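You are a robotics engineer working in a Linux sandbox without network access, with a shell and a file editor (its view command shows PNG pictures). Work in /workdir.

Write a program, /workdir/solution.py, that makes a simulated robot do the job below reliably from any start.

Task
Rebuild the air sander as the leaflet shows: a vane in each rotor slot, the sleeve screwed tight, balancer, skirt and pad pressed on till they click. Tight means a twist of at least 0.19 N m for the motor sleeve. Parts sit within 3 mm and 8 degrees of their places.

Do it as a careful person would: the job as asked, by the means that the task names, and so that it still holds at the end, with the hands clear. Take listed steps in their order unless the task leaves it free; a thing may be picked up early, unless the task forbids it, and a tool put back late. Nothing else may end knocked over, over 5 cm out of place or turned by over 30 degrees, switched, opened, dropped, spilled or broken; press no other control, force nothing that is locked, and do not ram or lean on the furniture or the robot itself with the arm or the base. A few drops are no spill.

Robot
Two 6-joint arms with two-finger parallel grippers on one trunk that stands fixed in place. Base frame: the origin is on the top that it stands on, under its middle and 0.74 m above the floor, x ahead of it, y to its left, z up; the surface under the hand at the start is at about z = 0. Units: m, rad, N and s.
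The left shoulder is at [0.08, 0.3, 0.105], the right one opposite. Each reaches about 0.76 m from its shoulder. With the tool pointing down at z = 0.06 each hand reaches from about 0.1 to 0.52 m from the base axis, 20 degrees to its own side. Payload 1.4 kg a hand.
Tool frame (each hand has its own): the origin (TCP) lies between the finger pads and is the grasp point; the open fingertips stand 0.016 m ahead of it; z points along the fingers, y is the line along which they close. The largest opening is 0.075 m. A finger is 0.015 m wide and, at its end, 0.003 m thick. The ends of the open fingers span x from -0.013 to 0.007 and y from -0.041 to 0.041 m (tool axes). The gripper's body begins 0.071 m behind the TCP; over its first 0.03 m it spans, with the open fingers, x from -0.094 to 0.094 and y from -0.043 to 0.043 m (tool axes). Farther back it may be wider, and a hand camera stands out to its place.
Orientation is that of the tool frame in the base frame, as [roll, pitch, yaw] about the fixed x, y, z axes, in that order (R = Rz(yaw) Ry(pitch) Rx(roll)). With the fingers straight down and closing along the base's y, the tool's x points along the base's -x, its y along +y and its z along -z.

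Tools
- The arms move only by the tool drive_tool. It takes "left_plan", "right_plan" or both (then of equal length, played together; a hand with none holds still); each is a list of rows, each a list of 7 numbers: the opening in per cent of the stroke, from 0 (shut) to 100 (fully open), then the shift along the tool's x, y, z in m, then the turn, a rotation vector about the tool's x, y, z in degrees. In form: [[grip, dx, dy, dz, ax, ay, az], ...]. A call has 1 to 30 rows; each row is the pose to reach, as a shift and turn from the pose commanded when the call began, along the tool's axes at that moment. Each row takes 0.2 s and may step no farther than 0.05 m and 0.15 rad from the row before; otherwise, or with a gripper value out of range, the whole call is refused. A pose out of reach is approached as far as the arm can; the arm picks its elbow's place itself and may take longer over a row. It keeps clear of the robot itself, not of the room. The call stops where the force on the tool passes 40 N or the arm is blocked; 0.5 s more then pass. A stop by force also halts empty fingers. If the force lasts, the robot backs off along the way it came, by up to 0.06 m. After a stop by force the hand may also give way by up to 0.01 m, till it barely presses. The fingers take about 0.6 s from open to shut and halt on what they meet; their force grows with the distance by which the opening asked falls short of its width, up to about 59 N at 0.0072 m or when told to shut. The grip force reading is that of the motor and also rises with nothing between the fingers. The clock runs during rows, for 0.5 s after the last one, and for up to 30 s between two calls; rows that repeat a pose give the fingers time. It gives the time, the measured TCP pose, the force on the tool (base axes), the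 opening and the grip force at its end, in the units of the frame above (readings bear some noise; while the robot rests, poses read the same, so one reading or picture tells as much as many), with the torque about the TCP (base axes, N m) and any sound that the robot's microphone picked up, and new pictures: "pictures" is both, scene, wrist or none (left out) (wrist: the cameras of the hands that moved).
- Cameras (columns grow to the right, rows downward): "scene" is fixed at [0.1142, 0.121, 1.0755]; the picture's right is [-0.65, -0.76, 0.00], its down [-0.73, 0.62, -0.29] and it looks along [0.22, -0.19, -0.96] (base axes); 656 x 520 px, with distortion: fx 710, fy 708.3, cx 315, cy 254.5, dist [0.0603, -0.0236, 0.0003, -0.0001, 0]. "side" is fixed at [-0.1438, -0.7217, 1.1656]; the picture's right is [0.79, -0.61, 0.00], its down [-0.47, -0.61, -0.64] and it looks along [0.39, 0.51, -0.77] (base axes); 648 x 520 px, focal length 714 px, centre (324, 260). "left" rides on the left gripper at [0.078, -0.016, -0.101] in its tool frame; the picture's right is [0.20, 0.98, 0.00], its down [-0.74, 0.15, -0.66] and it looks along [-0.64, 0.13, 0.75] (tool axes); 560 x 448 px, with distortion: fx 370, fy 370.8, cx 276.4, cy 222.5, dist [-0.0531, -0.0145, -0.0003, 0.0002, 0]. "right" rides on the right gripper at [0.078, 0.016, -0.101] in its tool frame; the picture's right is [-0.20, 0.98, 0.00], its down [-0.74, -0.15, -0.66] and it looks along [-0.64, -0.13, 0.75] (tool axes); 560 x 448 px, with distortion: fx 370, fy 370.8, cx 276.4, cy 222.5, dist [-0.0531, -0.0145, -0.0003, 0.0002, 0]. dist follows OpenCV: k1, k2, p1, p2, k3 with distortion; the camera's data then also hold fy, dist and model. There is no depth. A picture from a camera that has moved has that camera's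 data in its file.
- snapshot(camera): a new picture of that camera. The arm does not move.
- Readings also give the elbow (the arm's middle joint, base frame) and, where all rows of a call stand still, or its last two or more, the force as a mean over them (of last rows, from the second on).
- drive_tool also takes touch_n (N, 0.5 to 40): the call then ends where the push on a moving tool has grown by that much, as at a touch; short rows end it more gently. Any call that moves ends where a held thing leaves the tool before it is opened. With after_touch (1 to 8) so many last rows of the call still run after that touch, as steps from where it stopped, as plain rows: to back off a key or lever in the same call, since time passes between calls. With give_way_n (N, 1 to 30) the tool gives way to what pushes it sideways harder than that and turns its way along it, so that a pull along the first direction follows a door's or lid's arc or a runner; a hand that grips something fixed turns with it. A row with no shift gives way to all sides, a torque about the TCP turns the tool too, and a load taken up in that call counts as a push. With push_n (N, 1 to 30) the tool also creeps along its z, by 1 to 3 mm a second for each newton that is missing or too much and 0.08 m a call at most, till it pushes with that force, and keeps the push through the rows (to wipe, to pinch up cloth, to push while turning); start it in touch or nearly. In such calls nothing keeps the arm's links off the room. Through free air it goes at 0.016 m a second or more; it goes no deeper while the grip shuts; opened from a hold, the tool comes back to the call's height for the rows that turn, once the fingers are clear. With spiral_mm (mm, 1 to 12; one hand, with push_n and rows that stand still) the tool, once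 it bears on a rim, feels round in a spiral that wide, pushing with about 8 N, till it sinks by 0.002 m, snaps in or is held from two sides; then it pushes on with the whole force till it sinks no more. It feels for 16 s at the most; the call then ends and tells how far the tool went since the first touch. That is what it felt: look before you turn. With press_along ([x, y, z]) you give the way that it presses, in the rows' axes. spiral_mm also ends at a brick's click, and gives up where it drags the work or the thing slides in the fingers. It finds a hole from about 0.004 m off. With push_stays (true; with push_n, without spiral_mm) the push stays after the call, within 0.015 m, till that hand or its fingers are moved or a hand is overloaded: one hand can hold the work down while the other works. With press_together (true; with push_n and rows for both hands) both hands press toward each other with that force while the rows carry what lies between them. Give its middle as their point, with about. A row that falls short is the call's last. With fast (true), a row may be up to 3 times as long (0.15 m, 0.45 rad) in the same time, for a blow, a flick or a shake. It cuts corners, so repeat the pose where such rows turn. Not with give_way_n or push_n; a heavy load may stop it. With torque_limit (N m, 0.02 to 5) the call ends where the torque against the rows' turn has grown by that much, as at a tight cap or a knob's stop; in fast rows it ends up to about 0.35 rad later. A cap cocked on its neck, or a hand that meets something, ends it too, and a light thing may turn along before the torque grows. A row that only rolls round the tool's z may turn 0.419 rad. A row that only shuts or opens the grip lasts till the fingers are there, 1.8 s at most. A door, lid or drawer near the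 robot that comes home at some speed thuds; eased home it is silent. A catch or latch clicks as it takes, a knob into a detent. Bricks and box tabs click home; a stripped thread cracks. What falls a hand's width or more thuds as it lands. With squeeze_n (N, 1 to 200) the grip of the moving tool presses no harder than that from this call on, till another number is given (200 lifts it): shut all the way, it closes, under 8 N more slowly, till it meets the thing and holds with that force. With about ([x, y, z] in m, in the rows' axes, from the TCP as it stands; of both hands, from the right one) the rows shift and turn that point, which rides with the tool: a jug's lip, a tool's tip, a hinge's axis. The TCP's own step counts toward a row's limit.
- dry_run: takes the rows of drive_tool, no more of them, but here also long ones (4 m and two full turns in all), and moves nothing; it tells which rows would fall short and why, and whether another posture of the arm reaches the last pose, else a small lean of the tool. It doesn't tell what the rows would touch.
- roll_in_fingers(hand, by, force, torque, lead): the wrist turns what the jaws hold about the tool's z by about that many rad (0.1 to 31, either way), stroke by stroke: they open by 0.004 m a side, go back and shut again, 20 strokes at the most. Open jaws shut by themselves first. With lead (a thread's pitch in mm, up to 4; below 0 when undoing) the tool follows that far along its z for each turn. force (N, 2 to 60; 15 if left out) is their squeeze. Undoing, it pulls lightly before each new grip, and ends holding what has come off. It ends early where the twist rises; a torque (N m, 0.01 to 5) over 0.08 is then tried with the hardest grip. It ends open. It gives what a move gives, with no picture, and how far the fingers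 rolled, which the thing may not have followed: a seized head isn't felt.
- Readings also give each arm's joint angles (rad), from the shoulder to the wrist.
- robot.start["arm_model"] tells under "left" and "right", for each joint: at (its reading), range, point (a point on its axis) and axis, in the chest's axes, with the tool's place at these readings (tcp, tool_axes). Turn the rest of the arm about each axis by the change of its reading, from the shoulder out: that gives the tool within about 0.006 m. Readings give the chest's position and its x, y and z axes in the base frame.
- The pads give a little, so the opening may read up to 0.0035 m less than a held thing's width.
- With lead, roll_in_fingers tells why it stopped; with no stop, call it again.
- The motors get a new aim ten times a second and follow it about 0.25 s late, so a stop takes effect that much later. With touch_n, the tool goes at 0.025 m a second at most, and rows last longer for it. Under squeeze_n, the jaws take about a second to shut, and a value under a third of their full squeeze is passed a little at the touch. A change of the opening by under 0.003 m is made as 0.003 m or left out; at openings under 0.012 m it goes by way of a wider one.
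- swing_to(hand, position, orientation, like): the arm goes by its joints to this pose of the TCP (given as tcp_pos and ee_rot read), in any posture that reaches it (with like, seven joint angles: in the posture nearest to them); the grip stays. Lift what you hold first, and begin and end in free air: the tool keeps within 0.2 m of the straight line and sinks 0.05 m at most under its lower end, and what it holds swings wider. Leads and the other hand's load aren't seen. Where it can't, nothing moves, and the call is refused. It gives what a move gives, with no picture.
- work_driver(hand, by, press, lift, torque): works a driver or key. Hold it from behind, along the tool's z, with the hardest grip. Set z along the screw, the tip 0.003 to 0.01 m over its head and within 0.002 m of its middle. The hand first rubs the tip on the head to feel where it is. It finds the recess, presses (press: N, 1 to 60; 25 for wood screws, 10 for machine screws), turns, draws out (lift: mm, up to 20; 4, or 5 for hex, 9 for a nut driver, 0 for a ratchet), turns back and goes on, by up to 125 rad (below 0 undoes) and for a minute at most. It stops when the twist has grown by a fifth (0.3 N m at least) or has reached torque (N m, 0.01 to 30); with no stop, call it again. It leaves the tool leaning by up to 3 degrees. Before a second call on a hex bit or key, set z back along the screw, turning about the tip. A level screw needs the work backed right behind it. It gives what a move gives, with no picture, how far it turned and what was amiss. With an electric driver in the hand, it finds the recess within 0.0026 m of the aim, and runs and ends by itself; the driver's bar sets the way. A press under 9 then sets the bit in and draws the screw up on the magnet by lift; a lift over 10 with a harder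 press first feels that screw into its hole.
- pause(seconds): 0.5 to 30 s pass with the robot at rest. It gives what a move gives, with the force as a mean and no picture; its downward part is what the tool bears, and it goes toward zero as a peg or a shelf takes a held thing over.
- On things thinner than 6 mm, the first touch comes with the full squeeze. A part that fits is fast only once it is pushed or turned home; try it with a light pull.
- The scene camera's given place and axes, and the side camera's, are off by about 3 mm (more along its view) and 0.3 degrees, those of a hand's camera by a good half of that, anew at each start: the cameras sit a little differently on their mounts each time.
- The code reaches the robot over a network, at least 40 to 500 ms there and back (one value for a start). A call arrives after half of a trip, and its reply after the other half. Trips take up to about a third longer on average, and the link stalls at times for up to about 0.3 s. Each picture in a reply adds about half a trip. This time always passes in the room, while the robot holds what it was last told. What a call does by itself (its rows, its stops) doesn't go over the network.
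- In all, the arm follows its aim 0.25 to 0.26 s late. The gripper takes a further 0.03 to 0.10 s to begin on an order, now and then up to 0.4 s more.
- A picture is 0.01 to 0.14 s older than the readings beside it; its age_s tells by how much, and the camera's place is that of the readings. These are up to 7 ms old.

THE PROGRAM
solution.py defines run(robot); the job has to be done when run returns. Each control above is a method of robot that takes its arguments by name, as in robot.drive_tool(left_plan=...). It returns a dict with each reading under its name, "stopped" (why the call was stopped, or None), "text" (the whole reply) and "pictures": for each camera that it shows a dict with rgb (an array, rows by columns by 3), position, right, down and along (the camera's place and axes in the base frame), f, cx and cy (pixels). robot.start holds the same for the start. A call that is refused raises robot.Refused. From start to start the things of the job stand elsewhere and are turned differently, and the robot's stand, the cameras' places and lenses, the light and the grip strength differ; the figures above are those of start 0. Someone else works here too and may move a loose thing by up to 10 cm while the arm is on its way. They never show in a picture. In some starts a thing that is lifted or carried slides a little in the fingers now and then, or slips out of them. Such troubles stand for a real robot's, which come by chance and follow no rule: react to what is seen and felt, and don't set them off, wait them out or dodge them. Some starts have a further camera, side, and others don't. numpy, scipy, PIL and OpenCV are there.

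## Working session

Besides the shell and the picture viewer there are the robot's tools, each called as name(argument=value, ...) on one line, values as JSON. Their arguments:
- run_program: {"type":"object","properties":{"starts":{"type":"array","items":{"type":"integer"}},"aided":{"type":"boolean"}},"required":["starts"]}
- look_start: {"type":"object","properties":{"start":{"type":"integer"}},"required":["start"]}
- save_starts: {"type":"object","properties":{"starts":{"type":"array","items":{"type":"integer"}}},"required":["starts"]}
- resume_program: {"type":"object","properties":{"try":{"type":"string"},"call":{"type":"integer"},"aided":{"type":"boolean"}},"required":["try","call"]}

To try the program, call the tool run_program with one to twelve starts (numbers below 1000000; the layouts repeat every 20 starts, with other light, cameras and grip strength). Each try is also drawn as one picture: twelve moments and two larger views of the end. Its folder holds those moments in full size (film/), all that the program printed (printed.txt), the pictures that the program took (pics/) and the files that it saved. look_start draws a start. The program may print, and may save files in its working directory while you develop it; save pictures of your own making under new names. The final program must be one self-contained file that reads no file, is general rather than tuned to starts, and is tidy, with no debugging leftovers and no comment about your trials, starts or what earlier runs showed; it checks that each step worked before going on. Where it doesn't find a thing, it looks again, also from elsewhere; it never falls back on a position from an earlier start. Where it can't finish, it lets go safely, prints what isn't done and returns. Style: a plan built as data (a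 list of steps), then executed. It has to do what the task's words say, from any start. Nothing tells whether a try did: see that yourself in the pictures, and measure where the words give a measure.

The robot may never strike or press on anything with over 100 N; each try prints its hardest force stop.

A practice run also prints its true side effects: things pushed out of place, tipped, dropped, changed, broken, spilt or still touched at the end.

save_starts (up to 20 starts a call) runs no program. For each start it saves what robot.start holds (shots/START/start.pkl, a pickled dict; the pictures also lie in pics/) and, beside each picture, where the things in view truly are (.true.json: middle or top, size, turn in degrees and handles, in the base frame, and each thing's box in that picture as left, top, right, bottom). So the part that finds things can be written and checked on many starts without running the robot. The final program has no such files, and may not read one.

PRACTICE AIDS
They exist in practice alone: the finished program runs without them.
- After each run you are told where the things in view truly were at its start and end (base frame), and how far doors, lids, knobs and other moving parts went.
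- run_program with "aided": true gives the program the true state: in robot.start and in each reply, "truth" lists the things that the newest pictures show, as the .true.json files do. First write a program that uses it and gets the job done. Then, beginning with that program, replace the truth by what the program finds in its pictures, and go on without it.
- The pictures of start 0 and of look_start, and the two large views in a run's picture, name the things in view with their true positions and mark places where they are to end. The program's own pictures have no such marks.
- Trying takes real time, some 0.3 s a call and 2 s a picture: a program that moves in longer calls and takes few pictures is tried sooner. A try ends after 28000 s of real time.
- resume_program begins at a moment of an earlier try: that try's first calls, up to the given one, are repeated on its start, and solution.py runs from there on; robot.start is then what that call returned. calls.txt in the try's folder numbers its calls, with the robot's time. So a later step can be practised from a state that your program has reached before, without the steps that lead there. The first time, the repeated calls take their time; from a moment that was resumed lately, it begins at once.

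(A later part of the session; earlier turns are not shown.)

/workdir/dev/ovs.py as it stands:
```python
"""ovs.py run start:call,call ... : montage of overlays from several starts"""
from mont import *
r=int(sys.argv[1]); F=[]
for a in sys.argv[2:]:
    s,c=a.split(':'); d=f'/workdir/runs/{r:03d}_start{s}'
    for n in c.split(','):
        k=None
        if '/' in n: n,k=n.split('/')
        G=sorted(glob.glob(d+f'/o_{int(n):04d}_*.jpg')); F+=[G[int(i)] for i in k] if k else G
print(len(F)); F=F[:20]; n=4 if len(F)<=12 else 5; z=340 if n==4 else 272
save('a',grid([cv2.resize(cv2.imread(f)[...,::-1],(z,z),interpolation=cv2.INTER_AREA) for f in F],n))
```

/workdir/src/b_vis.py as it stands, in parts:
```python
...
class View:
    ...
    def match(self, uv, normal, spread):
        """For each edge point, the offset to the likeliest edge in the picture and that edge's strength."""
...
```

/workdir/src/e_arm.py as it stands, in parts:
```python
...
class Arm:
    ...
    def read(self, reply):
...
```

```bash
cd /workdir/dev; python3 ovs.py 29 77:110,116,146,148 74:100,102,104,106,108,110,112,114,116; ./lg 29 74 80 160 "step \|look " | grep -v "fit rear" | head -70
```

```text
14
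[80 120s] align [ -0.12 0.3 1.28 -22.98 -17.37 46.4 ]
[81 123s] sunk 0.33 [ 0.43 17.25 -7.84 -8.35 -0.17 1.59]
[83 123s] seen [ -0.2 -0.47 0.36 9.14 29.46 -46.59]
[87 126s] sits? rear plate [0.39 0.08 0.27] 0.28 False
[87 126s] === mark 87 STEP 1 rotor real 706
[87 126s] sits? rotor [150.22 155.34 69.33] 0.22 False
[87 126s] plan rotor left direct lean 22 3.66 0.02 [ 0.37 0.41 1.58 0.74 1.53 -0.02] [0.9 0.28 1.47 0.98 1.59 0.15]
[91 134s] fit rotor q=0.46 n=223 at [150.77 155.77 11.89] up [-0.63 0.16] yaw 4.8 d [ 0.03 0.6 0.22 -4.24 -7.58 -8.13]
[91 134s] sight rotor 0.45 1 25
[93 138s] fit rotor q=0.39 n=223 at [151.02 154.94 11.76] up [-0.81 0.25] yaw 4.9 d [ 0.16 -0.78 -0.13 -1.69 -3.07 1.42]
[98 143s] fit rotor q=0.36 n=218 at [150.89 155.74 11.98] up [-0.82 0.15] yaw 5.0 d [-0.14 0.74 0.22 1.85 -0.12 1.73]
[100 146s] shut rotor 9.0 53.1
[102 147s] fit rotor q=0.48 n=171 at [150.33 157.49 26.24] up [-1.42 0.11] yaw 4.8 d [ -0.29 0.96 0.48 -6.4 -20.03 3.15]
[102 147s] hold [15.33 0.82 47.19] gap 9.0
[104 162s] === mark 104 rotor above real 765
[106 162s] fit rotor q=0.67 n=373 at [ -2.48 1.49 102.15] up [ 1. -1.13] yaw -15.1 d [ 0.77 -0.78 -0.97 19.22 10.63 -2.65]
[106 162s] align [ 3.11 -1.19 -1.06 -19.67 -17.4 1.1 ]
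[109 164s] fit rotor q=0.69 n=374 at [-0.59 -0.11 91.2 ] up [ 0.59 -0.38] yaw -15.0 d [ 0.14 -0.03 -0.01 -0.69 6.06 0.97]
[109 164s] align [ 0.97 -0.18 3.31 -6.67 -10.3 0.41]
[112 166s] fit rotor q=0.68 n=374 at [ 0.78 -1.05 93.7 ] up [-0.08 -0.02] yaw -15.4 d [-0.1 0.02 0.08 0.42 -2.41 -0.23]
[112 166s] align [-0.56 0.29 0.8 -0.44 1.35 7.5 ]
[115 168s] fit rotor q=0.66 n=377 at [-0.98 0.39 93.46] up [ 0.37 -0.38] yaw -14.9 d [ 0.09 -0.09 -0.1 2.62 0.99 0.67]
[115 168s] align [ 1.43 -0.59 1.06 -6.6 -6.53 -1.18]
[118 170s] fit rotor q=0.69 n=374 at [-0.12 -0.17 93.76] up [ 0.19 -0.34] yaw -15.2 d [-0.05 0.03 0.02 1.42 0.19 0.2 ]
[118 170s] align [ 0.5 -0.26 0.74 -5.93 -3.26 4.22]
[120 174s] sunk -0.65 [ 1.3 28.17 -6.04 -3.33 0.76 -0.74]
[122 174s] fit rotor q=0.66 n=288 at [-0.52 -0.26 81.22] up [ 1.96 -1.73] yaw -15.6 d [-0.62 0.44 0.44 -0.67 11.32 -4.29]
[122 174s] seen [ -0.83 0.3 0.22 30.06 34.42 -10.49]
[126 178s] fit rotor q=0.68 n=357 at [-0.04 -0.61 80.38] up [0.2 0.06] yaw -15.5 d [-0.24 -0.03 -0.62 -1.02 3.52 2.28]
[126 178s] sits? rotor [0.34 0.06 0.62] 0.21 False
[126 178s] === mark 126 STEP 2 cylinder real 821
[126 178s] sits? cylinder [ 3.08 297.76 77.75] 0.8 False
[126 178s] plan cylinder left direct lean 22 3.15 0.02 [ 0.09 -0.25 2.41 0.59 1.68 0.37] [0.91 0.28 1.55 0.9 1.59 0.15]
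[129 183s] fit cylinder q=0.56 n=142 at [ -3.17 297.1 11.73] up [0.2 0.35] yaw -0.2 d [-0.36 -0.19 0.78 7.78 3.29 -3.17]
[129 183s] sight cylinder 0.54 2 3
[131 185s] fit cylinder q=0.40 n=178 at [ -3.79 297.27 12.02] up [0.48 0.22] yaw 0.0 d [-0.57 0.15 0.29 2.28 4.85 -0.04]
[134 188s] fit cylinder q=0.40 n=179 at [ -3.85 297.31 12.05] up [0.55 0.16] yaw 0.0 d [-0.05 0.03 0.03 1.12 1.17 -0.01]
[136 191s] shut cylinder 38.8 52.8
[138 192s] fit cylinder q=0.34 n=146 at [ -3.06 297.66 34.55] up [-1.67 -0.04] yaw 0.0 d [ 1.56 0.79 -0.63 2.04 -26.49 0.04]
[138 192s] hold [ 3.43 0.35 23.77] gap 38.8
[140 200s] === mark 140 cylinder above real 853
[142 200s] fit cylinder q=0.61 n=227 at [ -1.93 -1.81 146.03] up [ 0.6 -0.85] yaw -60.4 d [-0.49 0.48 -1.51 14.41 5.47 -0.05]
[142 200s] align [ 0.02 2.53 0.97 -14.76 -10.5 7.06]
[145 202s] fit cylinder q=0.62 n=226 at [ 0.6 -1.57 146.59] up [-0.81 -1.22] yaw -62.8 d [-0.03 -0.09 -0.03 4.51 -4.08 -0.03]
[145 202s] align [ -1.09 0.14 0.39 -21.57 13.55 49.74]
[148 205s] fit cylinder q=0.55 n=198 at [-2.31 -2.41 93.72] up [ 0.1 -0.14] yaw -60.3 d [ 0.07 -0.1 -0.15 -1.07 0.83 0.01]
[148 205s] align [-0.61 3.12 0.78 -2.48 -1.71 5.82]
[151 207s] fit cylinder q=0.59 n=192 at [ 0.35 -0.37 93.96] up [-0.93 -1.08] yaw -63.8 d [-0.17 0.13 0.1 2.6 -0.04 0.03]
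[151 207s] align [ -0.2 -0.39 0.55 -19.43 15.57 66.68]
[154 209s] fit cylinder q=0.59 n=191 at [ 0.1 -0.57 94.1 ] up [-0.85 -1.05] yaw -63.5 d [-0.03 0.04 0.04 0.89 0.21 0.01]
[154 209s] align [ -0.41 -0.24 0.4 -18.83 14.21 60.75]
[157 211s] fit cylinder q=0.56 n=194 at [-1.18 0.29 93.79] up [-0.7 -0.87] yaw -62.9 d [ 0.06 -0.11 -0.14 -5.28 -3.2 -0.09]
[157 211s] align [ 0.77 0.44 0.71 -15.43 11.8 51.42]
[160 213s] fit cylinder q=0.59 n=191 at [-0.91 0.31 93.87] up [-0.51 -1.13] yaw -63.2 d [-0.07 0.08 0.12 4.26 4.34 0.11]
[160 213s] align [ 0.66 0.24 0.64 -20. 8.3 56.56]
```

View /workdir/v/a.png

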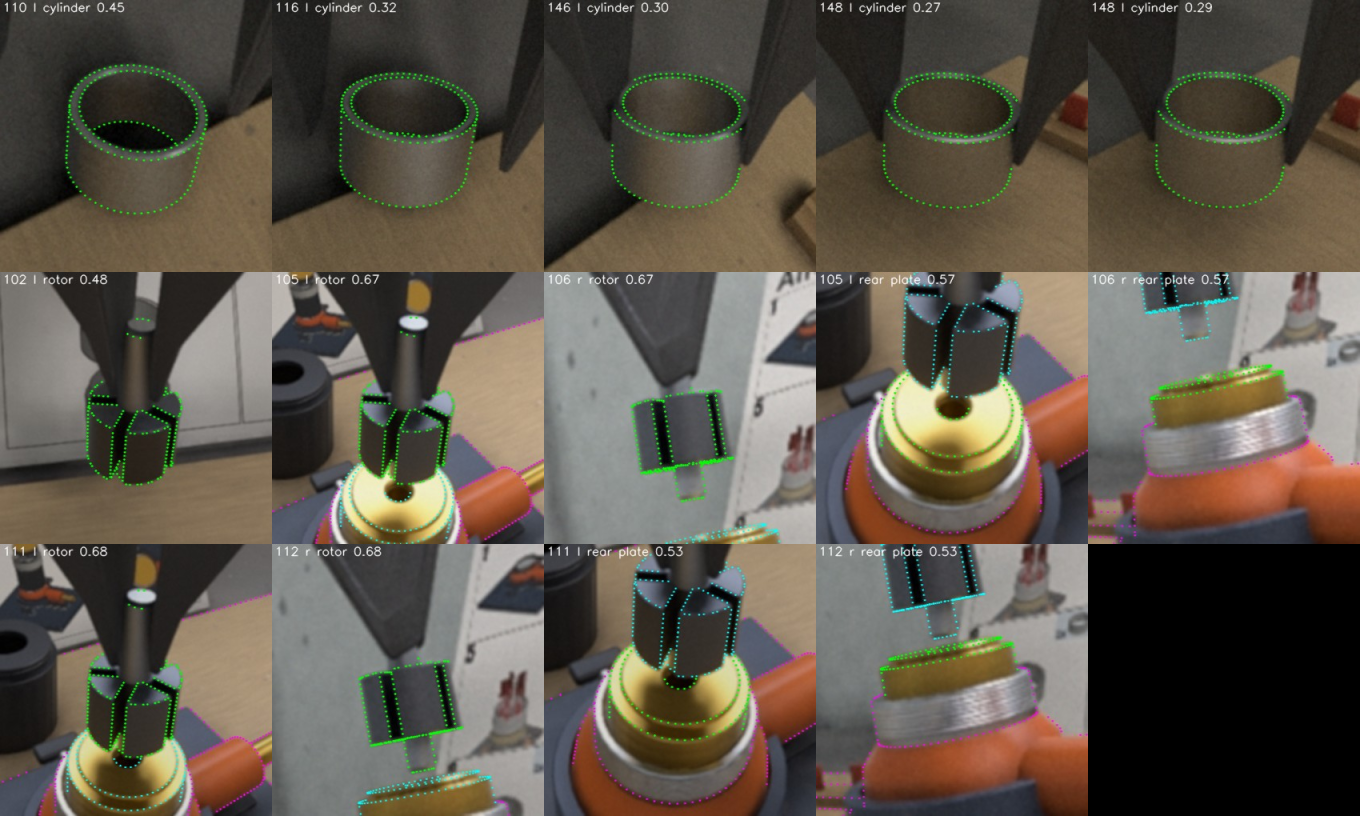

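```bash
cd /workdir/dev; cat > qs.py <<'E'
import glob,re,sys,numpy as np,collections
Q=collections.defaultdict(list); S=collections.defaultdict(list)
for d in sorted(sum([glob.glob(f'/workdir/runs/{int(r):03d}_start*') for r in sys.argv[1:]],[])):
    try: L=open(d+'/log.txt',errors='ignore').read().split('\n')
    except OSError: continue
    for i,l in enumerate(L):
        m=re.match(r'\[(\d+) (\d+)s\]\s+fit (.*?) q=(\S+) n=(\d+) at \[(.*?)\]',l)
        if m and int(m.group(5))>=12:
            p=np.array(m.group(6).split(),float); Q[m.group(3),'sander' if np.hypot(*p[:2])<30 else 'table'].append((float(m.group(4)),d[-11:].replace('start','')+':'+m.group(1)))
        m=re.match(r'\[(\d+) (\d+)s\]\s+(sight|found) (.*?) ([\d.]+) ',l)
        if m: Q[m.group(4),m.group(3)].append((float(m.group(5)),d[-11:].replace('start','')+':'+m.group(1)))
for k in sorted(Q):
    v=sorted(Q[k]); print(k,len(v),np.percentile([x[0] for x in v],[2,10,50]).round(2),' '.join(f'{a}@{b}' for a,b in v[:4]))
E
python3 qs.py 24 25 28 29
```

```text
('balancer', 'found') 28 [0.41 0.44 0.54] 0.41@/024_9:35 0.41@029_68:35 0.43@029_69:35 0.45@025_44:33
('balancer', 'sander') 296 [0.43 0.46 0.55] 0.4@/024_6:730 0.4@025_45:651 0.41@025_56:750 0.42@/024_6:733
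('balancer', 'sight') 34 [0.46 0.49 0.59] 0.44@025_44:569 0.47@029_69:596 0.49@025_51:628 0.49@029_69:599
('balancer', 'table') 123 [0.37 0.43 0.57] 0.36@025_51:621 0.36@025_51:636 0.37@029_69:601 0.37@029_69:603
('cylinder', 'found') 28 [0.41 0.49 0.64] 0.36@029_77:33 0.46@025_48:35 0.46@025_58:33 0.5@028_73:33
('cylinder', 'sander') 272 [0.46 0.53 0.6 ] 0.44@025_45:145 0.45@025_45:142 0.45@025_45:145 0.46@/024_6:116
('cylinder', 'sight') 34 [0.27 0.44 0.57] 0.07@029_66:123 0.38@029_77:131 0.39@029_77:121 0.44@029_77:110
('cylinder', 'table') 126 [0.28 0.38 0.5 ] 0.1@029_66:123 0.27@029_77:148 0.28@028_73:102 0.28@029_77:152
('front plate', 'found') 28 [0.57 0.62 0.72] 0.56@029_62:37 0.57@029_66:33 0.59@025_58:33 0.63@025_47:35
('front plate', 'sander') 142 [0.61 0.64 0.71] 0.51@028_73:597 0.59@025_45:410 0.59@029_75:400 0.61@025_56:479
('front plate', 'sight') 24 [0.71 0.74 0.79] 0.68@028_73:566 0.74@025_44:410 0.74@029_75:363 0.75@029_68:374
('front plate', 'table') 96 [0.64 0.69 0.79] 0.6@029_75:365 0.6@029_75:371 0.64@029_75:377 0.64@029_75:382
('pad', 'found') 28 [0.5  0.55 0.64] 0.46@/024_6:35 0.54@029_66:33 0.55@025_50:35 0.55@029_61:35
('pad', 'sander') 168 [0.45 0.53 0.64] 0.42@025_56:772 0.42@025_56:772 0.43@025_56:750 0.44@025_56:759
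('pad', 'sight') 23 [0.5  0.61 0.69] 0.46@/024_0:600 0.54@029_75:643 0.6@025_45:635 0.64@029_60:693
('pad', 'table') 91 [0.52 0.63 0.71] 0.49@029_75:645 0.5@/024_0:600 0.53@029_75:651 0.55@025_44:733
('rear plate', 'found') 28 [0.47 0.48 0.58] 0.46@029_77:33 0.47@025_44:33 0.47@029_74:35 0.49@025_56:33
('rear plate', 'sander') 550 [0.47 0.51 0.61] 0.4@029_77:64 0.41@029_77:64 0.42@028_73:107 0.42@028_73:113
('rear plate', 'sight') 32 [0.46 0.49 0.63] 0.45@029_61:38 0.46@028_73:36 0.48@025_44:36 0.49@025_51:38
('rear plate', 'table') 121 [0.46 0.49 0.61] 0.42@028_73:38 0.45@029_77:48 0.46@029_61:40 0.47@028_73:42
('rotor', 'found') 25 [0.39 0.49 0.55] 0.39@025_59:108 0.4@025_56:33 0.49@028_73:33 0.49@029_77:33
('rotor', 'sander') 1604 [0.43 0.53 0.64] 0.21@025_44:593 0.24@025_44:596 0.29@025_44:611 0.3@025_44:602
('rotor', 'sight') 89 [0.4  0.5  0.65] 0.29@029_66:209 0.29@029_66:303 0.44@025_59:114 0.45@025_59:111
('rotor', 'table') 151 [0.4  0.45 0.59] 0.36@029_74:98 0.39@025_56:92 0.39@029_74:93 0.4@025_59:116
('skirt', 'found') 28 [0.61 0.65 0.74] 0.6@029_75:33 0.61@029_66:33 0.64@029_69:35 0.65@/024_6:35
('skirt', 'sander') 226 [0.55 0.61 0.7 ] 0.44@025_56:690 0.45@025_56:690 0.52@025_56:699 0.54@025_56:696
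('skirt', 'sight') 22 [0.55 0.65 0.71] 0.49@029_75:592 0.63@028_73:764 0.65@025_58:682 0.65@029_93:544
('skirt', 'table') 90 [0.43 0.55 0.62] 0.41@029_75:606 0.43@029_75:594 0.43@029_75:600 0.43@029_75:602
('sleeve', 'found') 28 [0.56 0.58 0.68] 0.54@029_75:33 0.57@029_69:35 0.58@025_50:35 0.58@029_61:35
('sleeve', 'sander') 620 [0.55 0.59 0.67] 0.43@025_56:690 0.52@028_73:780 0.53@025_59:559 0.53@029_61:528
('sleeve', 'sight') 23 [0.55 0.63 0.69] 0.5@029_75:407 0.61@028_73:605 0.63@025_44:459 0.63@029_60:485
('sleeve', 'table') 103 [0.52 0.58 0.68] 0.5@028_73:619 0.51@029_75:409 0.52@029_75:407 0.52@029_75:412
('vane', 'sander') 1341 [0.35 0.42 0.57] 0.1@/024_0:318 0.11@029_74:636 0.14@025_47:204 0.14@028_67:250
('vane', 'sight') 135 [0.5  0.53 0.58] 0.47@028_73:129 0.47@028_73:156 0.47@028_73:379 0.51@028_73:428
('vane', 'table') 726 [0.48 0.56 0.66] 0.2@/024_9:260 0.26@025_56:205 0.36@028_73:473 0.37@028_73:523
```

```bash
cd /workdir/dev; ./lg 29 69 70 135 "step \|look " | head -50; ./lg 29 72 170 200 "step \|look "; python3 vs.py 29
```

```text
[71 120s] fit rear plate q=0.65 n=250 at [-0.08 -0.28 73.83] up [ 0.43 -0.23] yaw 15.2 d [-0.02 -0.31 -0.17 4.06 7.49 -0.05]
[71 120s] sits? rear plate [0.08 0.28 0.17] 0.49 False
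[71 120s] === mark 71 STEP 1 rotor real 616
[71 120s] sits? rotor [ 41.67 182.94 56.73] 90.94 False
[71 120s] plan rotor left stopover lean 90 11.59 0.02 [0.12 0.26 1.89 0.98 1.6 0.1 ] [ 0.15 -0.15 2.32 0.95 1.59 -1.44]
[74 128s] fit rotor q=0.53 n=217 at [-43.08 181.17 25.49] up [57.26 -1.83] yaw 83.2 d [-1.45 -1.14 1.33 0.45 -3.95 10.12]
[74 128s] sight rotor 0.52 0 49
[76 132s] fit rotor q=0.43 n=207 at [-42.27 181.8 25.09] up [57.25 -2.11] yaw 83.1 d [ 0.8 0.49 -0.53 4.04 4.32 -4.91]
[79 135s] fit rotor q=0.43 n=207 at [-42.32 181.88 25.11] up [57.24 -2.25] yaw 83.2 d [-0.05 0.01 0.07 3.62 -1.86 -2.51]
[81 138s] shut rotor 27.0 50.7
[83 139s] fit rotor q=0.46 n=204 at [-45.14 182.12 44.87] up [57.27 -1.59] yaw 83.7 d [-0.11 1.07 0.14 -0.14 -8.62 15.55]
[83 139s] hold [20.25 0.63 10.66] gap 27.0
[85 143s] fit rotor q=0.52 n=204 at [-78.61 248.79 42.21] up [ -2.03 -57.26] yaw -6.3 d [ 0.07 0.13 0.13 3.05 -1.42 1.84]
[89 149s] plan rotor left direct lean 48 4.1 0.02 [ 0.67 0.32 2.19 1.09 2.17 -0.78] [ 0.62 -0.23 2.18 0.33 1.55 0.01]
[93 161s] fit rotor q=0.63 n=231 at [-81.64 249.37 25.07] up [ -2.37 -57.24] yaw -4.9 d [ -0.19 0.67 -0.17 4.38 -75.3 -0.17]
[93 161s] sight rotor 0.62 1 64
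[95 166s] fit rotor q=0.55 n=215 at [-81.29 249.11 24.88] up [ -2.61 -57.23] yaw -4.8 d [ 0.23 -0.25 -0.14 -2.03 -5.56 -4.2 ]
[101 173s] fit rotor q=0.56 n=215 at [-81.35 248.99 24.73] up [ -2.83 -57.22] yaw -4.9 d [-0.17 -0.11 -0.11 -1.4 -2.2 -3.96]
[107 179s] fit rotor q=0.53 n=214 at [-81.29 248.95 24.57] up [ -2.71 -57.23] yaw -4.6 d [ 0.12 -0.05 -0.15 -0.68 -2.06 2.17]
[113 186s] fit rotor q=0.55 n=214 at [-81.33 249.07 24.65] up [ -2.7 -57.23] yaw -4.6 d [-0.04 0.12 0.05 1.15 0.19 0.05]
[120 195s] shut rotor 0.0 38.7
[121 196s] FAILED the rotor is not between the jaws
[121 196s] === mark 121 failed real 803
[127 209s] fit rotor q=0.73 n=234 at [-90.97 241.94 25.17] up [19.87 53.74] yaw 168.3 d [ 1.4 47.09 0.58 258.1 -55.54 2821.72]
[127 209s] sight rotor 0.69 57 94
[127 209s] sits? rotor [ 91.01 242.28 55.83] 90.5 False
[127 209s] plan rotor left direct lean 60 4.84 0.02 [-0.61 0.45 1.87 1.26 1.32 0.58] [ 0.6 -0.35 2.42 0.01 1.53 0.01]
[130 219s] fit rotor q=0.69 n=246 at [-91.83 240.45 25.18] up [20.15 53.62] yaw 169.5 d [-0.73 -1.54 0.78 34.47 14.4 -5.1 ]
[130 219s] sight rotor 0.67 13 34
[132 223s] fit rotor q=0.70 n=172 at [-91.64 240.96 25.26] up [20.38 53.53] yaw 169.1 d [ 0.3 0.46 0.28 5.88 -5.66 -4.33]
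[170 277s] fit vane q=0.81 n=26 at [104.71 143.75 31.82] up [-0.19 -0.13] yaw -88.6 d [ 0.51 0.2 0.62 -0.81 -2.87 0.27]
[170 277s] hold [ 6.46 0.54 27.02] gap 1.9
[172 283s] === mark 172 vane above real 790
[174 283s] fit vane q=0.72 n=60 at [ -5.37 17.4 122.43] up [-0. 0.09] yaw -78.8 d [ 0.02 0.02 -0.11 -0.52 0.42 -1.23]
[174 283s] fit rotor q=0.70 n=237 at [ 0.6 -0.11 80.88] up [-0.24 -0.08] yaw 29.3 d [ 0. 0.09 0.24 -1.52 -1.46 -4.53]
[174 283s] align [-1.24 2.3 -0.55 1.5 0.02 0.51]
[177 286s] fit vane q=0.61 n=60 at [ 0.04 12.79 117.55] up [-0.33 0.02] yaw -78.3 d [-0.13 0.53 0.15 -0.64 0.16 -1.75]
[177 286s] fit rotor q=0.67 n=236 at [ 0.55 -0.21 80.99] up [-0.27 -0.01] yaw 29.0 d [-0.06 -0.06 0.11 -1.22 -0.42 -4.4 ]
[177 286s] align [ 1.21 -2.16 -3.06 0.35 5.77 -11.4 ]
[180 289s] fit vane q=0.63 n=59 at [ -1.92 11.76 117.45] up [1.16 0.57] yaw -75.9 d [-0.08 0.24 -0.04 -1.25 -0.31 -1.19]
[180 289s] fit rotor q=0.69 n=237 at [ 0.6 -0.14 80.93] up [-0.24 0.08] yaw 29.1 d [ 0.07 0.12 -0.06 -1.64 0.38 0.81]
[180 289s] align [ 0.49 0.12 -3.02 9.34 -20.57 -52.9 ]
[183 292s] fit vane q=0.58 n=59 at [ -1.82 11.6 114.38] up [1.46 0.41] yaw -75.9 d [-0. -0.04 -0.01 -2.27 0.15 -0.6 ]
[183 292s] fit rotor q=0.70 n=229 at [ 0.61 -0.25 80.94] up [-0.29 0.12] yaw 29.1 d [-0.01 -0.09 0.01 -0.61 -0.86 0.27]
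[183 292s] align [ 0.4 -0.05 0.06 6.42 -25.62 -52.28]
[184 296s] sunk 1.3 [-0.49 23.77 -2.54 -3.79 -0.66 1.65]
[186 296s] fit vane q=0.30 n=19 at [ -1.96 11.68 105.51] up [ 2.31 -0.38] yaw -75.9 d [-0.08 0.13 0. -0.42 0.02 -0.41]
[186 296s] fit vane q=0.29 n=20 at [ -1.82 11.21 105.51] up [2.09 0.55] yaw -76.0 d [ 0.02 -0.18 0. -16.65 -3.89 -0.31]
[186 296s] FAILED the vane is not to be seen in the jaws
[186 296s] === mark 186 failed real 829
[187 296s] fit vane q=0.43 n=6 at [ -1.89 11.82 105.5 ] up [ 2.33 -0.36] yaw -76.0 d [-0.02 0.23 0. -0.8 0.2 -1.19]
[191 306s] === mark 191 vane above real 846
[193 306s] fit vane q=0.70 n=60 at [ -1.88 18.81 119.09] up [ 0.31 -0.02] yaw -78.9 d [ 0.03 -0.21 0.07 1.06 1.14 -1.3 ]
[193 306s] fit rotor q=0.70 n=233 at [ 0.52 -0.35 80.93] up [-0.28 0.08] yaw 29.3 d [-0.09 -0.13 -0.02 0.7 0.28 3.92]
[193 306s] align [-0.4 -1.55 2.82 -0.33 -5.32 3.15]
[196 309s] fit vane q=0.64 n=46 at [ 1.26 12.55 116.93] up [-0.45 0.33] yaw -78.3 d [ 0.13 -0.19 0.03 -1.97 -0.49 -0.98]
[196 309s] fit rotor q=0.68 n=233 at [ 0.47 -0.43 80.97] up [-0.3 0.04] yaw 29.2 d [-0.06 -0.1 0.05 0.69 -0.41 -1.38]
[196 309s] align [ 0.89 -3.47 -2.44 5.78 7.85 -8.41]
[199 312s] fit vane q=0.59 n=58 at [ -2.01 12.3 116.38] up [1.51 0.76] yaw -75.3 d [-0.2 0.53 -0.09 -0.42 -0.55 -0.59]
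[199 312s] fit rotor q=0.66 n=239 at [ 0.47 -0.43 80.93] up [-0.28 0.04] yaw 28.9 d [ 0.02 0. -0.04 0.03 0.31 -5.74]
[199 312s] align [ 1.3 -0.13 -1.95 12.42 -26.82 -66.39]
58 8.0
029_start74 468 [  6.88  12.78  -0.5   -1.5    1.6   -0.18 112.69  12.77  -0.56  -1.5    1.51  -0.61 112.22]
029_start74 496 [  6.67  12.01  -0.05   1.3    1.74  -0.95 114.07  11.53  -0.3    1.4    1.91  -1.53 111.62]
029_start74 524 [  8.01  13.34   0.3    1.3    1.18  -0.71 115.36  13.35  -0.17   1.4    1.5   -1.35 112.69]
029_start74 552 [  7.58  12.48  -0.77   1.1   -0.07  -0.72 114.32  12.71  -1.33   1.2   -0.08  -0.94 112.78]
029_start74 565 [  6.79  11.33  -0.06   1.8   -0.01  -0.99 114.9   11.67  -0.68   1.9   -0.08  -1.64 112.21]
029_start74 575 [  8.05  12.44   0.69   0.4   -0.16   0.07 116.24  12.6    0.19   0.5    0.13  -0.48 112.65]
029_start74 585 [  7.67  12.46  -0.76  -0.5   -0.79   0.28 114.71  12.31  -1.32  -0.5   -0.74  -0.02 112.48]
029_start74 605 [  6.53  11.64  -0.06  -1.1   -0.28   0.49 114.57  11.2   -0.5   -0.8   -0.23  -0.07 111.8 ]
ok mean [ -1.26  11.71   0.    -0.61   0.12   0.2  114.43  11.45  -0.04  -0.61  -1.22  -0.01 102.75   0.  ]
ok sd [1.22 0.39 0.15 1.4  0.39 0.82 0.71 0.47 0.17 1.41 0.71 1.64 1.23 0.  ]
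[[ -3.99  10.95  -0.27  -3.61  -0.83  -1.05 113.    10.47  -0.36  -3.71  -2.26  -2.91 100.7    0.  ]
 [ -2.51  11.14  -0.14  -2.54  -0.31  -0.69 113.64  10.71  -0.25  -2.55  -2.07  -2.01 101.45   0.  ]
 [  0.12  12.14   0.18   0.92   0.6    1.34 115.32  11.98   0.14   0.92  -0.24   2.36 104.25   0.  ]
 [  1.18  12.4    0.23   1.81   0.79   1.77 115.93  12.23   0.24   1.71   0.02   2.56 105.21   0.  ]]
```

```bash
cd /workdir/dev; ./lg 29 69 93 121 "look \|fit " | head -40; ./lg 29 74 425 530 "look \|fit " | head -120
```

```text
[93 161s] sight rotor 0.62 1 64
[96 168s] step l [-13 24 0 -30 23 12] [ 0 4 -2 1 0 2]
[97 169s] step l [-14 22 0 -29 23 12] [ 0 9 -7 9 0 0]
[98 170s] step l [ 0 0 29 -56 37 12] [ 2 -10 8 -11 0 2]
[99 171s] step l [-15 22 0 -28 22 11] [-4 8 -6 8 0 0]
[100 173s] step l [ 0 0 26 -54 34 8] [ 2 -6 4 -7 1 1]
[102 174s] step l [ 0 0 25 -53 32 3] [ 1 -14 12 -14 0 0]
[103 176s] step l [ 0 35 0 -25 35 16] [ 2 15 -13 18 1 3]
[104 177s] step l [ 0 0 28 -57 34 0] [ 1 -6 7 -8 3 -1]
[105 178s] step l [-13 21 0 -31 19 5] [-5 10 -9 11 -1 0]
[106 179s] step l [ 0 0 24 -55 28 2] [ 2 -13 10 -13 0 1]
[108 181s] step l [-11 23 0 -30 21 5] [-2 9 -6 8 1 -1]
[109 182s] step l [ 0 0 25 -55 30 2] [ 1 -10 7 -10 -2 0]
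[110 183s] step l [ 0 37 0 -27 35 18] [ 1 19 -15 19 1 1]
[111 185s] step l [ 0 0 29 -60 34 7] [ 1 -13 11 -11 -1 4]
[112 186s] step l [-13 22 0 -33 20 3] [-2 5 -4 5 0 -1]
[114 188s] step l [ 0 0 27 -58 33 0] [ 2 -14 12 -15 0 0]
[115 189s] step l [-12 23 0 -29 22 0] [-3 10 -8 9 -1 -3]
[116 190s] step l [ 0 15 15 -43 33 8] [ 2 0 1 -3 -1 -1]
[117 191s] step l [ 0 15 16 -42 36 10] [ 1 1 1 -1 2 1]
[118 193s] step l [-13 21 0 -29 20 6] [-4 3 -5 6 -1 -1]
[120 195s] shut rotor 0.0 38.7
[121 196s] FAILED the rotor is not between the jaws
[121 196s] === mark 121 failed real 803
[425 513s] step l [0 0 3 0 0 0] [ 0 -1 3 -1 0 0]
[426 515s] step l [0 0 0 0 0 3] [ 1 0 -1 1 0 2]
[428 516s] step l [0 3 0 0 0 0] [ 0 2 0 0 0 -1]
[431 519s] shut vane 1.8 53.0
[432 520s] step l [ 0 -19 -55 75 0 0] [ -2 -26 -52 73 0 -1]
[433 520s] hold [ 6.17 0.52 28.55] gap 1.8
[435 526s] === mark 435 vane above real 1591
[437 526s] align [ -4.41 2.63 0.48 5.38 -6.14 -16.15]
[438 528s] step l [-12 15 -22 24 0 -33] [-11 10 -9 12 -1 -36]
[440 528s] align [-1.99 1.21 1.99 7.59 1.78 -4.04]
[441 531s] step l [ 17 12 3 -18 6 15] [ 16 8 19 -38 3 17]
[443 531s] align [ 1.92 -2.47 1.92 8.62 2.67 -15.28]
[444 533s] step l [ 0 -3 0 10 -13 -13] [ -4 -1 -2 13 -16 -18]
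[446 533s] align [ 0.32 -0.3 1.51 13.82 -5.69 13.36]
[447 536s] step l [ 0 -4 0 0 0 5] [ 1 -3 -2 1 1 11]
[449 536s] align [ 1.17 0.43 -0.72 7.99 -3.79 -0.6 ]
[450 538s] step l [ 0 3 0 0 -6 -12] [ 0 3 1 -2 -6 -4]
[452 538s] align [ 1.36 0.39 -1.22 11.67 -3.34 7.25]
[453 540s] step l [ 0 5 0 0 -7 -11] [ 1 1 0 0 -2 -5]
[455 540s] align [ 1.34 0.44 -1.78 8.26 1.24 9.78]
[456 542s] step l [ 0 6 0 0 -7 -12] [ 0 10 0 1 -3 -13]
[458 542s] align [ 1.32 -0.39 1.83 12.13 -7.02 24.16]
[459 544s] step l [ 0 -3 0 0 -7 2] [-2 -2 -2 1 -2 2]
[461 544s] align [ 1.49 -0.46 1.74 15.72 -9.01 28.33]
[462 546s] step l [ 0 -3 0 0 -8 3] [ 0 -1 0 -1 0 6]
[464 546s] align [ 1.24 -0.48 1.6 23.03 -16.14 27.77]
[465 549s] step l [ 0 30 0 0 0 0] [-2 8 -2 3 -1 -2]
[466 551s] step l [ 0 27 0 0 0 0] [ 0 2 -3 3 0 -1]
[466 551s] sunk 6.88 [-0.56 50.58 -3.5 -6.24 -4.5 0.18]
[468 551s] seen [ 1.06 0.74 8.4 -18.07 21.91 -27.42]
[468 551s] BLOCKED vane
[469 552s] step l [ 16 -23 17 -28 32 50] [ 14 -25 21 -33 29 48]
[471 552s] align [ 1.22 -1.1 1.74 3.99 -1.36 -11.7 ]
[472 555s] step l [ 0 -4 0 0 -7 14] [-1 0 1 -2 -5 11]
[474 555s] align [ 0.27 -0.52 1.74 11.88 -12.91 -20.57]
[475 557s] step l [ 0 -5 0 0 0 8] [ 0 0 -1 1 2 3]
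[477 557s] align [ 0.17 -0.6 1.49 15.6 -16.76 -10.09]
[478 559s] step l [ 0 -4 0 0 0 10] [-1 -7 2 -1 -1 14]
[480 559s] align [ 0.82 0.05 -0.61 16.29 -21.9 -21.18]
[481 562s] step l [ 0 0 0 0 0 -2] [ 0 0 2 -2 0 0]
[483 562s] align [ 0.39 0.18 -0.58 17.97 -24.09 -26.89]
[484 564s] step l [ 0 0 0 0 0 -4] [ 0 2 -3 3 0 -12]
[486 564s] align [ 0.38 -0.29 -0.83 17.37 -19.12 -19.57]
[487 566s] step l [0 2 0 0 0 5] [-2 3 2 -4 0 4]
[489 566s] align [ 0.47 -0.34 0.08 17.03 -22.73 -15.16]
[490 568s] step l [0 0 0 0 0 6] [ 2 0 -1 1 0 9]
[492 568s] align [ -0.08 -0.06 0.29 18.17 -29.28 -22.3 ]
[493 571s] step l [ 0 33 0 0 0 0] [ 0 9 0 -1 0 0]
[494 573s] step l [ 0 27 0 0 0 0] [-1 3 -4 4 -1 -1]
[494 573s] sunk 6.67 [ 0.59 49.39 -2.89 -6.04 -3.73 -0.15]
[496 573s] seen [ 0.23 -0.2 7.77 -15.7 39.55 23.19]
[496 573s] BLOCKED vane
[497 575s] step l [ 18 -14 0 1 37 -12] [ 15 -21 -8 7 35 -18]
[499 575s] align [ 0.54 -1.12 -2.95 11.29 2.37 -2.24]
[500 577s] step l [ 0 8 0 0 0 22] [ 0 7 1 -1 -1 24]
[502 577s] align [ 1.35 0.01 -1.56 -4.64 -7.44 -21.97]
[503 580s] step l [ 0 5 0 0 -7 -7] [ 0 10 1 -1 -5 -2]
[505 580s] align [ 0.83 0.32 2.22 -4.29 -22.26 -43.74]
[506 583s] step l [ 0 -6 0 0 0 -9] [ 0 -9 1 -2 1 -5]
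[508 583s] align [ 1.28 -0.2 -0.13 2.1 -15.59 -21.76]
[509 585s] step l [ 0 0 0 0 -7 -3] [ 1 3 -3 3 -2 -3]
[511 585s] align [ 1.27 -0.24 -0.21 -0.32 -13.95 -18.74]
[512 587s] step l [ 0 0 0 0 -7 -2] [ 0 -2 3 -2 -2 -1]
[514 587s] align [ 1.27 -0.32 -0.43 1.77 -13.87 -16.56]
[515 589s] step l [ 0 2 0 0 -7 0] [-1 1 2 -2 -2 1]
[517 589s] align [ 0.85 -0.2 -0.38 9.99 -18.97 -20.13]
[518 591s] step l [0 0 0 0 0 3] [ 1 0 -4 3 2 4]
[520 591s] align [ 1.72 -0.14 -0.84 11.6 -21.15 -21.94]
[521 594s] step l [ 0 33 0 0 0 0] [-1 11 -2 1 1 2]
[522 596s] step l [ 0 27 0 0 0 0] [-3 3 -5 5 0 -2]
[522 596s] sunk 8.01 [ 2.9 48.74 -2.58 -7.85 -4.38 0.48]
[524 596s] seen [ 1.02 1.43 8.63 -10.72 33.69 24.07]
[524 596s] BLOCKED vane
[525 599s] step l [ 19 -8 -3 -2 29 -11] [ 19 -7 -7 1 34 -17]
[527 599s] align [ 1.9 -0.78 1.19 -4.89 4.28 -3.81]
[528 601s] step l [ 0 0 0 0 -11 5] [-1 1 1 -2 -7 7]
[530 601s] align [ 1.2 -0.72 0.96 -0.79 -1.89 -18.03]
```

```bash
cd /workdir/dev; python3 ovs.py 29 69:95,101,107,113,127 74:468,496,524
```

```text
17
```

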